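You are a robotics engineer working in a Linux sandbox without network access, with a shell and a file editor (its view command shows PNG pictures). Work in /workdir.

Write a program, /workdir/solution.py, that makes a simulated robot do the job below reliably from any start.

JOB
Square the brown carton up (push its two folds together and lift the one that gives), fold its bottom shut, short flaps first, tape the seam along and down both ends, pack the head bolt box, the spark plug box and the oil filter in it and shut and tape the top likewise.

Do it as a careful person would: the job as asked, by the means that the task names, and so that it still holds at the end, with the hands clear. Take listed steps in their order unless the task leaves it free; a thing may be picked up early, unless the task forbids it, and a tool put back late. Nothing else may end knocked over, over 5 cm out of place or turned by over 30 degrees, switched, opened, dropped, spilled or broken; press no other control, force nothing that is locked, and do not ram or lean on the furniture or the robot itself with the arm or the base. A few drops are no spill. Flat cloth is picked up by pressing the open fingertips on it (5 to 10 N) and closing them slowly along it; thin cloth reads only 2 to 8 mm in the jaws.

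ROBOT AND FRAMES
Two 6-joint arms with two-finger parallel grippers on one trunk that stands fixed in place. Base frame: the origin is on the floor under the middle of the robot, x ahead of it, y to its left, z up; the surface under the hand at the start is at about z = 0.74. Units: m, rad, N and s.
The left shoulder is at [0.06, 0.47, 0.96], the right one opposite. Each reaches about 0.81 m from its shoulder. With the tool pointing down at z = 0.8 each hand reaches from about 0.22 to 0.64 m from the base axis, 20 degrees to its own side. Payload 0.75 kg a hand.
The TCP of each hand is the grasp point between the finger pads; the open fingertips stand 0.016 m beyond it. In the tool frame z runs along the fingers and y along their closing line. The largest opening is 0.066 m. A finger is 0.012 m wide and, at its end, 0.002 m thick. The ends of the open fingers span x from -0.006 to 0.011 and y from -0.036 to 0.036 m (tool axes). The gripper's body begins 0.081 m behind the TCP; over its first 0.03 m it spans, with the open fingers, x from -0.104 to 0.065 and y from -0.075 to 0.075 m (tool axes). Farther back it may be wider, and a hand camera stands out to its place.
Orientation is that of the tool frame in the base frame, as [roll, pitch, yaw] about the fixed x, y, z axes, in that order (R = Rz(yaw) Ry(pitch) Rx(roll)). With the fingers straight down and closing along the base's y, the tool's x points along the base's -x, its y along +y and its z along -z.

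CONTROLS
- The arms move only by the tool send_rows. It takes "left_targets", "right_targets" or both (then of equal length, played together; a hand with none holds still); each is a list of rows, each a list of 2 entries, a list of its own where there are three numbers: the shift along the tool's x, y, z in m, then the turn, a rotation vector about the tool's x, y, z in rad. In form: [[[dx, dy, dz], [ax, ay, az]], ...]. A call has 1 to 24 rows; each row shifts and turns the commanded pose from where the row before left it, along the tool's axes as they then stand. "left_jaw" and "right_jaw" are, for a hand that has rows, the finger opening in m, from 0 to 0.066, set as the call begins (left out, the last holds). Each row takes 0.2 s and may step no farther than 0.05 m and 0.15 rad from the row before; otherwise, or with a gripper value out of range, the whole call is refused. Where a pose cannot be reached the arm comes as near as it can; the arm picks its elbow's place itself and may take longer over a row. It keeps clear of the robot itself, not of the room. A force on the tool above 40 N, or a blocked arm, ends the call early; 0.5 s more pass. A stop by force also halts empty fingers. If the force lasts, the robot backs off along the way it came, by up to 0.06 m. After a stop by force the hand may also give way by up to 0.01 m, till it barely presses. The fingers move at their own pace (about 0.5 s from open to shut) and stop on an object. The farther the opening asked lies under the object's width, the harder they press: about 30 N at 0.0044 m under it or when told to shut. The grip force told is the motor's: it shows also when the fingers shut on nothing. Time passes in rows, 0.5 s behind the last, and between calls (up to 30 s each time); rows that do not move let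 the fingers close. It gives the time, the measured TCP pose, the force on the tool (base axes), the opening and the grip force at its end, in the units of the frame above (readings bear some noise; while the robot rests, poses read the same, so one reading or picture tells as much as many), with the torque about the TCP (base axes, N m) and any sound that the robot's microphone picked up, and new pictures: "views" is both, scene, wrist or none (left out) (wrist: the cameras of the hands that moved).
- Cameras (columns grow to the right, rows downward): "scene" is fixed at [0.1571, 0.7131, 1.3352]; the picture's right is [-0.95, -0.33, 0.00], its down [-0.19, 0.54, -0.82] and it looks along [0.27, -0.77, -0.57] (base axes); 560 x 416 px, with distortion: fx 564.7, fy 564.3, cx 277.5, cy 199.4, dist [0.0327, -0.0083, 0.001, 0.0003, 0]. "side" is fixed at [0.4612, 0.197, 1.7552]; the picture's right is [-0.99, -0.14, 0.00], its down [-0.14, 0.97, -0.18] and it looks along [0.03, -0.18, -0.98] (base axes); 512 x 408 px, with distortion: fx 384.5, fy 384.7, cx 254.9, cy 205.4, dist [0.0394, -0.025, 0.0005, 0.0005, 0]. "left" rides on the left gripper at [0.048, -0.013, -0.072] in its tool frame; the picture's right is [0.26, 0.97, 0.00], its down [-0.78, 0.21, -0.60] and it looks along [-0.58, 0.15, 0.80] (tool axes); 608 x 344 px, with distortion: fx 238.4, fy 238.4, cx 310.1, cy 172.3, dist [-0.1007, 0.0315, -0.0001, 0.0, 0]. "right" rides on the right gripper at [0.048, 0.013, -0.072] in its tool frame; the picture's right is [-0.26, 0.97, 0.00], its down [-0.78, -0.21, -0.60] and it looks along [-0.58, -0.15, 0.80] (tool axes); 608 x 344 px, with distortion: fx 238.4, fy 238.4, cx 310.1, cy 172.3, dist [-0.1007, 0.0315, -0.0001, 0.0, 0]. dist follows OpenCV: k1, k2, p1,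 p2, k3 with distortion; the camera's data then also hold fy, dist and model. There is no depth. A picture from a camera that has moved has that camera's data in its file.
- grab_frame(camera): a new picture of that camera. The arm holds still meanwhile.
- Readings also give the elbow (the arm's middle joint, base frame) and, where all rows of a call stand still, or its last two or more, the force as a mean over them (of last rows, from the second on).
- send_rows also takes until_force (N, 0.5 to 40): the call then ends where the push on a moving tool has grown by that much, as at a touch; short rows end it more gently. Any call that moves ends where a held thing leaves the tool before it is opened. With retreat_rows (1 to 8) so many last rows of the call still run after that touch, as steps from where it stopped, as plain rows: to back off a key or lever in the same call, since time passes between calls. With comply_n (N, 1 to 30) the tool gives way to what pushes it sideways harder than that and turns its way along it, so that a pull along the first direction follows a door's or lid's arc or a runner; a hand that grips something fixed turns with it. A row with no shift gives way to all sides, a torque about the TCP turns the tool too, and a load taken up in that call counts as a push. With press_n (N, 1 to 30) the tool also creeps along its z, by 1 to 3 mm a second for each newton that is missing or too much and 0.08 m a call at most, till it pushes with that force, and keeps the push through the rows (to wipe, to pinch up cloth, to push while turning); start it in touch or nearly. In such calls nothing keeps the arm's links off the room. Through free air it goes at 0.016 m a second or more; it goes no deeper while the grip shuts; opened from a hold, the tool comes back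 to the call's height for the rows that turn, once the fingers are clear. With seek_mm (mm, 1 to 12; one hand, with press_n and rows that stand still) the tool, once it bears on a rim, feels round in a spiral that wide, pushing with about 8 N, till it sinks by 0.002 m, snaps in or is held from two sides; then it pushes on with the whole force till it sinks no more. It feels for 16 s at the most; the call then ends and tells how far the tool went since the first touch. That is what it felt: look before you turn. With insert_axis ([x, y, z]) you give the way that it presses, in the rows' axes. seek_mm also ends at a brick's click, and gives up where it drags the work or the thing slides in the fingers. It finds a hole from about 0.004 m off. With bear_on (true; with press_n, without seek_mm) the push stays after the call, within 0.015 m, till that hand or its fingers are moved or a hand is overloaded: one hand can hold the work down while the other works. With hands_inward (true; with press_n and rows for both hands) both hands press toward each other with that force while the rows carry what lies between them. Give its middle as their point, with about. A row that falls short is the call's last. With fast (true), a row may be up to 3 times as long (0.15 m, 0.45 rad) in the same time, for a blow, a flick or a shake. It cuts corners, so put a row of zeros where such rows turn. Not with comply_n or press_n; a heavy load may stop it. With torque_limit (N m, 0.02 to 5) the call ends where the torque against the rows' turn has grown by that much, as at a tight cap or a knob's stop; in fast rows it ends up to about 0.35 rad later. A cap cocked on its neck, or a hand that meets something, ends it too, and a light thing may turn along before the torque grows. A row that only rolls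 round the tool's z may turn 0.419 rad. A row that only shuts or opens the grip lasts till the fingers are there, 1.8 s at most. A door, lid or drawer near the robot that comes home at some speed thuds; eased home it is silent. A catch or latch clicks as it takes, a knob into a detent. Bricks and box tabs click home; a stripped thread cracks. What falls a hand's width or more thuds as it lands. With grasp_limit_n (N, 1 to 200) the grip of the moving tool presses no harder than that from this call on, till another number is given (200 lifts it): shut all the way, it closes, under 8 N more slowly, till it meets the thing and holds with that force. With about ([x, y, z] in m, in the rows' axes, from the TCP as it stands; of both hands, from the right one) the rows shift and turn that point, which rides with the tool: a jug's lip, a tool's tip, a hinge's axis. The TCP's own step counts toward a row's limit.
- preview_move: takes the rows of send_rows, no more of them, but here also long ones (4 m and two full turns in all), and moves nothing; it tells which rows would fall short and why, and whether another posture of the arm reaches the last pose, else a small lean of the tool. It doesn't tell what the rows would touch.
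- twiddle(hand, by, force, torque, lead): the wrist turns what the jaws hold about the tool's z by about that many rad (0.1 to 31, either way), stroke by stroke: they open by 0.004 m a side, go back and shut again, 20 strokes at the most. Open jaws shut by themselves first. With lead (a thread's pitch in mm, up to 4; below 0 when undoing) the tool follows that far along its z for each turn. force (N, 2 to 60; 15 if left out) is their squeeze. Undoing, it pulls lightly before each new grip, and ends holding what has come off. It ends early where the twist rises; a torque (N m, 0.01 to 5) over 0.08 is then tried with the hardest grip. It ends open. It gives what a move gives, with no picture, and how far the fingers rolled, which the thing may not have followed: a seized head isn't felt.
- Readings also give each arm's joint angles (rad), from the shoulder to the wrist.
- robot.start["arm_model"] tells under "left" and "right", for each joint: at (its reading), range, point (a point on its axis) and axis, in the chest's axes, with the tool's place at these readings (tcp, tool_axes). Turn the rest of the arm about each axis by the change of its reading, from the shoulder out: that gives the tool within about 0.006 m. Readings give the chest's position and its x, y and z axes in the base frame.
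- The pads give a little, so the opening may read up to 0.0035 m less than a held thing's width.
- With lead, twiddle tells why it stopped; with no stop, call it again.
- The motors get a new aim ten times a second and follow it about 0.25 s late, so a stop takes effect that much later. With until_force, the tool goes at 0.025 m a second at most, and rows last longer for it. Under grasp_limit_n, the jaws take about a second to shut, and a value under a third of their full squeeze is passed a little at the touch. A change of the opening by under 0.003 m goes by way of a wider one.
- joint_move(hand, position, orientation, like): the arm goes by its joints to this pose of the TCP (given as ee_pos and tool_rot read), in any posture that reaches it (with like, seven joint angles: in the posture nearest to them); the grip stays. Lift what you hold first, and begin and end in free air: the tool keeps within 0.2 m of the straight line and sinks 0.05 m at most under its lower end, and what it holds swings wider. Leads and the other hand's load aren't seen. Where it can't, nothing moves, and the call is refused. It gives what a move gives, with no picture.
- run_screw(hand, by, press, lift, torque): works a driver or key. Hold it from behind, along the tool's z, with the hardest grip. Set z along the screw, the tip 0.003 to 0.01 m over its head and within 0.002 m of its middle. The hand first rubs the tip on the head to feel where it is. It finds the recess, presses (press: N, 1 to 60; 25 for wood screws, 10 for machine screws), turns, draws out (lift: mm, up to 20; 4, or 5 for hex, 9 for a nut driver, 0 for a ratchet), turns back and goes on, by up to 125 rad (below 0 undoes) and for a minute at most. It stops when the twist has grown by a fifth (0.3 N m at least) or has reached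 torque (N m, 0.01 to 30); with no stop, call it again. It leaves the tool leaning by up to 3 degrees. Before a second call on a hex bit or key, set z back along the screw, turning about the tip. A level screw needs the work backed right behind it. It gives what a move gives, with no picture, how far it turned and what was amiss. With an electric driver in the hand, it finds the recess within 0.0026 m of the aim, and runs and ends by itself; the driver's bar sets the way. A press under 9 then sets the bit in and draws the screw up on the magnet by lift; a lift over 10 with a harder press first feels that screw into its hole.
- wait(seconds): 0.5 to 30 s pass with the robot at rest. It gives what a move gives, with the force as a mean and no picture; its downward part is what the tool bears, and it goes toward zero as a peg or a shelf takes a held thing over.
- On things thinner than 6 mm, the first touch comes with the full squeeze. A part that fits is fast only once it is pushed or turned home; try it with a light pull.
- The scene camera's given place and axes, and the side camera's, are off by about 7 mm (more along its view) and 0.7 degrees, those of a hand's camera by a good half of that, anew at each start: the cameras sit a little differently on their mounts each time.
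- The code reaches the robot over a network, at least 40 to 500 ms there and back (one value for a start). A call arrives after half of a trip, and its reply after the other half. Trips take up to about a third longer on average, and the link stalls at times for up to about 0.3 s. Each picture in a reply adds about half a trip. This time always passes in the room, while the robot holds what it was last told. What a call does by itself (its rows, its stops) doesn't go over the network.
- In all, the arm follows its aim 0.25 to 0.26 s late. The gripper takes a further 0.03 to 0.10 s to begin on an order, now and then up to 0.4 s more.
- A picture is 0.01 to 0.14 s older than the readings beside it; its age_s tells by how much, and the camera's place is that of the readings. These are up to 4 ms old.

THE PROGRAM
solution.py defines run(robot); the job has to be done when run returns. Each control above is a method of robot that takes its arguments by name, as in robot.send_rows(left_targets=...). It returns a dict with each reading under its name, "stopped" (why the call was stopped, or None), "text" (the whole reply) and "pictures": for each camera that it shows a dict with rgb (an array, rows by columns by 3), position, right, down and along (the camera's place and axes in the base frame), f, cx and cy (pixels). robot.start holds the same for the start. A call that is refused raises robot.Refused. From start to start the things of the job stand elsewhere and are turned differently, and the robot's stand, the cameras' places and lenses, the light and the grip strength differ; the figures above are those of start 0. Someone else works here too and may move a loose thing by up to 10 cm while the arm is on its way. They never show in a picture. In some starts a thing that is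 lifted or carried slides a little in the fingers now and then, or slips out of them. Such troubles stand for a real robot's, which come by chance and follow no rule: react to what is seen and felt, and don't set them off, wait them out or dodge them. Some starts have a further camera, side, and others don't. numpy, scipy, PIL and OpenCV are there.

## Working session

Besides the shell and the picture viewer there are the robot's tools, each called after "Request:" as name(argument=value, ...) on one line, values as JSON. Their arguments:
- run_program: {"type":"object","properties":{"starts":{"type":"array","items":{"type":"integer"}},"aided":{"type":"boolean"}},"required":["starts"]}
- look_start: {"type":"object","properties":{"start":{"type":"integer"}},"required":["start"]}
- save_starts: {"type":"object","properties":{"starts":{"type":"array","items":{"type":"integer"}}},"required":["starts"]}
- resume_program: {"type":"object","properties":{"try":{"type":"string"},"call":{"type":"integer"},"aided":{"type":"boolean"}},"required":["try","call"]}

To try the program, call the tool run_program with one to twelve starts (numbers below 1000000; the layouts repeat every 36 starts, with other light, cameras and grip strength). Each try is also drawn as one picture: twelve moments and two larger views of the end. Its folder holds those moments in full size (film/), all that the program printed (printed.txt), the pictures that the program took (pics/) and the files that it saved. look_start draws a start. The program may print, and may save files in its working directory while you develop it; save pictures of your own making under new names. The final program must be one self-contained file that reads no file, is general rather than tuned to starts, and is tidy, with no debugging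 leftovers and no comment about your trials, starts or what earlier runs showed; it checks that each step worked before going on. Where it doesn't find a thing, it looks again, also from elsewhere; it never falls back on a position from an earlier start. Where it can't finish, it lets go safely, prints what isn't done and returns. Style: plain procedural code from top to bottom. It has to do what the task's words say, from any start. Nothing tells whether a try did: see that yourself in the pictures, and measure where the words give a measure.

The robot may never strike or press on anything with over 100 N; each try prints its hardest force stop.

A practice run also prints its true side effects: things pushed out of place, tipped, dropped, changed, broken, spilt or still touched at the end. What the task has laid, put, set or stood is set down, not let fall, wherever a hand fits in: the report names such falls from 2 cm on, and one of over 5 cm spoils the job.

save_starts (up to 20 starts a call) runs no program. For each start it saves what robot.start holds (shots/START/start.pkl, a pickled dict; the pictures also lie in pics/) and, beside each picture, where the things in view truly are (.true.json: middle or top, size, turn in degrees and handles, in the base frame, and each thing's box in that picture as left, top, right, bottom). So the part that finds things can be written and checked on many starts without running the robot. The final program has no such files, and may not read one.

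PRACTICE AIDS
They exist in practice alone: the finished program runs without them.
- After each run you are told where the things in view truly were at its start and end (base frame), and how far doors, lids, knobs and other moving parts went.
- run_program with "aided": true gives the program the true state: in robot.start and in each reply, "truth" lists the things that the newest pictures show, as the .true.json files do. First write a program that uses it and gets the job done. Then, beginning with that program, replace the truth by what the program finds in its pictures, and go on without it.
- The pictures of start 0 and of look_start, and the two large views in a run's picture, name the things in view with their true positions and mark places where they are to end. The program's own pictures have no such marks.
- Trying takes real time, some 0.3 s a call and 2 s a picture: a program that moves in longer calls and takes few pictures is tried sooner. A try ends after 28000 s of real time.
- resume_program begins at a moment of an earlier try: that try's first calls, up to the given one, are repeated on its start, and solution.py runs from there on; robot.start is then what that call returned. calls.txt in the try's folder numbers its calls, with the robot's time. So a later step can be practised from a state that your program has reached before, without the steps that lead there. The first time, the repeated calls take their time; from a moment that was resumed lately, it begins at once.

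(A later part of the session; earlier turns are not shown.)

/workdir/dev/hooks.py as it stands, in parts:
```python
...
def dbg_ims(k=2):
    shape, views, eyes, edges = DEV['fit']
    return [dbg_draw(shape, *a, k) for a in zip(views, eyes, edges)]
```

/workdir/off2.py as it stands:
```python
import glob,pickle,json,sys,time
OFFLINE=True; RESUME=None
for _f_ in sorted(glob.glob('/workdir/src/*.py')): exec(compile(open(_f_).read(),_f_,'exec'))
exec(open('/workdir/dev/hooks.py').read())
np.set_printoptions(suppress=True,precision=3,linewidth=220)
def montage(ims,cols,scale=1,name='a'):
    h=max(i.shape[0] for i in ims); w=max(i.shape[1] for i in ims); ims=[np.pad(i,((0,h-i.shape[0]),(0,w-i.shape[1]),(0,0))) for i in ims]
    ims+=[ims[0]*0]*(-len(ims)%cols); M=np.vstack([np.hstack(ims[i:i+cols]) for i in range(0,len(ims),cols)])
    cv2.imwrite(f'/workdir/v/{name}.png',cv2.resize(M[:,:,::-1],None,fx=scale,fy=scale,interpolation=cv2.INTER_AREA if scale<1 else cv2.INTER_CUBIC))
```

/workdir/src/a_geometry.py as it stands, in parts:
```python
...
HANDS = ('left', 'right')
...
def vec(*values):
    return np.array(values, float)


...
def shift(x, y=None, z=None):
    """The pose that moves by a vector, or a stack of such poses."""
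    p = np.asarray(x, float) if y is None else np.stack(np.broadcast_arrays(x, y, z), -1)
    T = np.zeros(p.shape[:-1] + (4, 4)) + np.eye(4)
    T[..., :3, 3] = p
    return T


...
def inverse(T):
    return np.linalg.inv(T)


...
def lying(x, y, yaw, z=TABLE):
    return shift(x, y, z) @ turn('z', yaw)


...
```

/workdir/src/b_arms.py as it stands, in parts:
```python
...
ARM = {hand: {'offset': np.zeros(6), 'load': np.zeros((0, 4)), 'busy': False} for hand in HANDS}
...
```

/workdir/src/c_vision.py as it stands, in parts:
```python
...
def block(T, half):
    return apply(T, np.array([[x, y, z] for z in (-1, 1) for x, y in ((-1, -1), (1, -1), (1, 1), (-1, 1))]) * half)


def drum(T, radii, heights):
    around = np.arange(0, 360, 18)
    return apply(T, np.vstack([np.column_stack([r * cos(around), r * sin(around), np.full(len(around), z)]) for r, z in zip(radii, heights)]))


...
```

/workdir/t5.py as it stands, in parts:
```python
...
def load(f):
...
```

View /workdir/v/a.png

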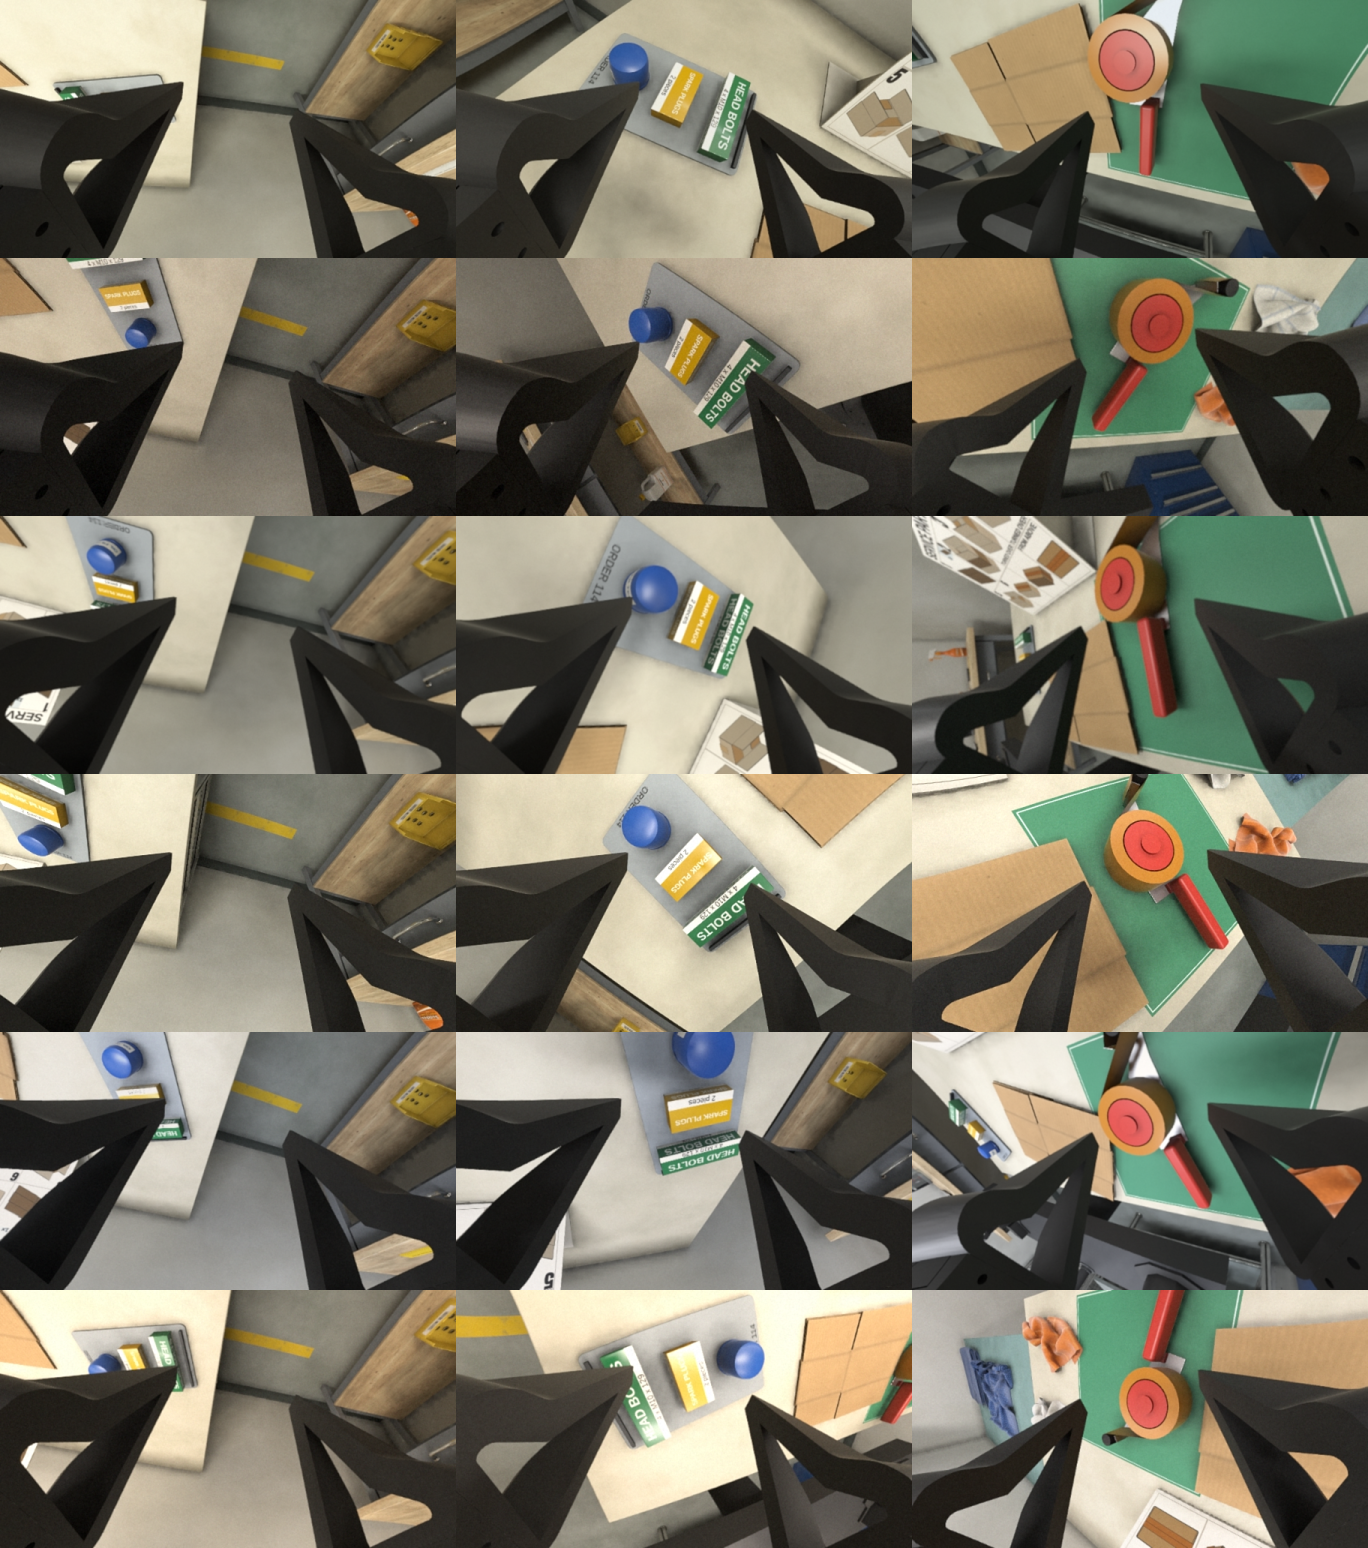

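```bash
cd /workdir && cat > t8.py <<'E'
exec(open('/workdir/off2.py').read())
CAL=pickle.load(open('cal2.pkl','rb')); ims=[]
def gs(T,m):
    return [('red', block(T @ shift(m[0:3]), m[3:6])),('red', drum(T @ shift(m[6],m[7],0), (m[8],m[8]), (m[9],m[9])))]
def go(T,m):
    return [('orange', block(T @ shift(m[0:3]), m[3:6])),('orange', drum(T @ shift(m[6],m[7],0), (m[10],m[10]), (m[11],m[12])))]
m0=vec(-0.094,-0.017,0,0.059,0.012,0.016,0.035,0.008,0.037,0.027,0.055,-0.023,0.025)
R=[];F=[]
for f,(V,T,off,cam,p,true) in CAL.items():
    CAMERA.clear(); CAMERA.update(cam)
    for h in HANDS: ARM[h]['offset']=off[h]
    G=lying(*p)@inverse(lying(*true)); g=T['red tape gun']
    P=G@lying(*g['centre'][:2],g['yaw'],0.769)
    Rv=[v for v in V if v['name']=='right'][1:]
    x,d,sh=fit(lambda m:gs(P,m)+go(P,m)[1:],Rv,m0,[0.005]*13,(6,4,3,3)); print((x*1000).round(1),round(sh,2),g['centre'],g['size'],g['handles']); R.append(x)
    ims.append(dbg_ims()[-1])
    g=T['oil filter']; P=G@lying(*g['centre'][:2],0,0.748); L=[v for v in V if v['name']=='left'][1:]
    x,d,sh=fit(lambda m:[('blue',drum(P@shift(m[0],m[1],0),m[2:4],(0,m[5]))),('blue',drum(P@shift(m[0],m[1],0),m[3:5],m[5:7]))],L,vec(0,0,0.028,0.0265,0.016,0.047,0.053),[0.004]*7,(4,3,3)); F.append(x)
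print((np.median(R,0)*1000).round(1)); print((np.array(F)*1000).round(1))
montage(ims[:4],2,0.65)
E
python3 t8.py
```

```text
[-87.8 -17.1  -0.9  62.8   8.6  14.   36.    9.7  37.1  23.7  51.6 -23.9  27.1] 0.81 [0.577, -0.464, 0.769] [0.307, 0.125, 0.058] [[0.484, -0.484, 0.769]]
[-87.9 -16.5   2.4  63.2   8.9  13.7  35.6   9.7  36.3  25.6  51.3 -22.   27.6] 0.87 [0.535, -0.484, 0.769] [0.307, 0.125, 0.058] [[0.441, -0.467, 0.769]]
[-86.  -17.9   2.2  63.6   8.5  14.3  36.4  10.5  36.5  26.6  51.3 -20.9  26.9] 0.88 [0.512, -0.472, 0.769] [0.307, 0.125, 0.058] [[0.418, -0.486, 0.769]]
[-87.1 -16.9   1.6  63.4   8.7  14.   35.8  10.3  36.2  26.   52.  -20.5  26.1] 0.92 [0.448, -0.57, 0.769] [0.307, 0.125, 0.058] [[0.354, -0.588, 0.769]]
[-86.9 -17.    2.5  62.9   8.3  14.   36.7  10.3  36.9  26.5  52.7 -19.5  26.7] 0.82 [0.475, -0.482, 0.769] [0.307, 0.125, 0.058] [[0.395, -0.533, 0.769]]
[-87.1 -16.1   2.3  64.1   8.8  14.   37.3   9.   36.7  25.   52.  -22.3  25. ] 0.81 [0.431, -0.487, 0.769] [0.307, 0.125, 0.058] [[0.336, -0.481, 0.769]]
[-88.9 -16.7   3.8  64.1   5.4  17.   34.8   8.1  37.1  26.1  53.6 -20.6  24.9] 0.72 [0.448, -0.42, 0.769] [0.307, 0.125, 0.058] [[0.354, -0.438, 0.769]]
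[-87.1 -16.9   2.3  63.4   8.6  14.   36.    9.7  36.7  26.   52.  -20.9  26.7]
[[ 2.1 -0.9 23.9 25.2 16.  49.7 53. ]
 [ 1.7  2.7 24.7 25.3 16.  47.8 53. ]
 [ 0.   1.8 25.6 25.6 16.  45.9 53. ]
 [ 1.  -0.1 25.4 25.4 16.  49.7 53. ]
 [-5.1  1.8 28.  26.3 16.  47.5 53. ]
 [-0.5 -0.6 24.8 25.2 16.  49.3 53. ]
 [-0.2  1.4 23.9 24.9 16.  50.6 53. ]]
```

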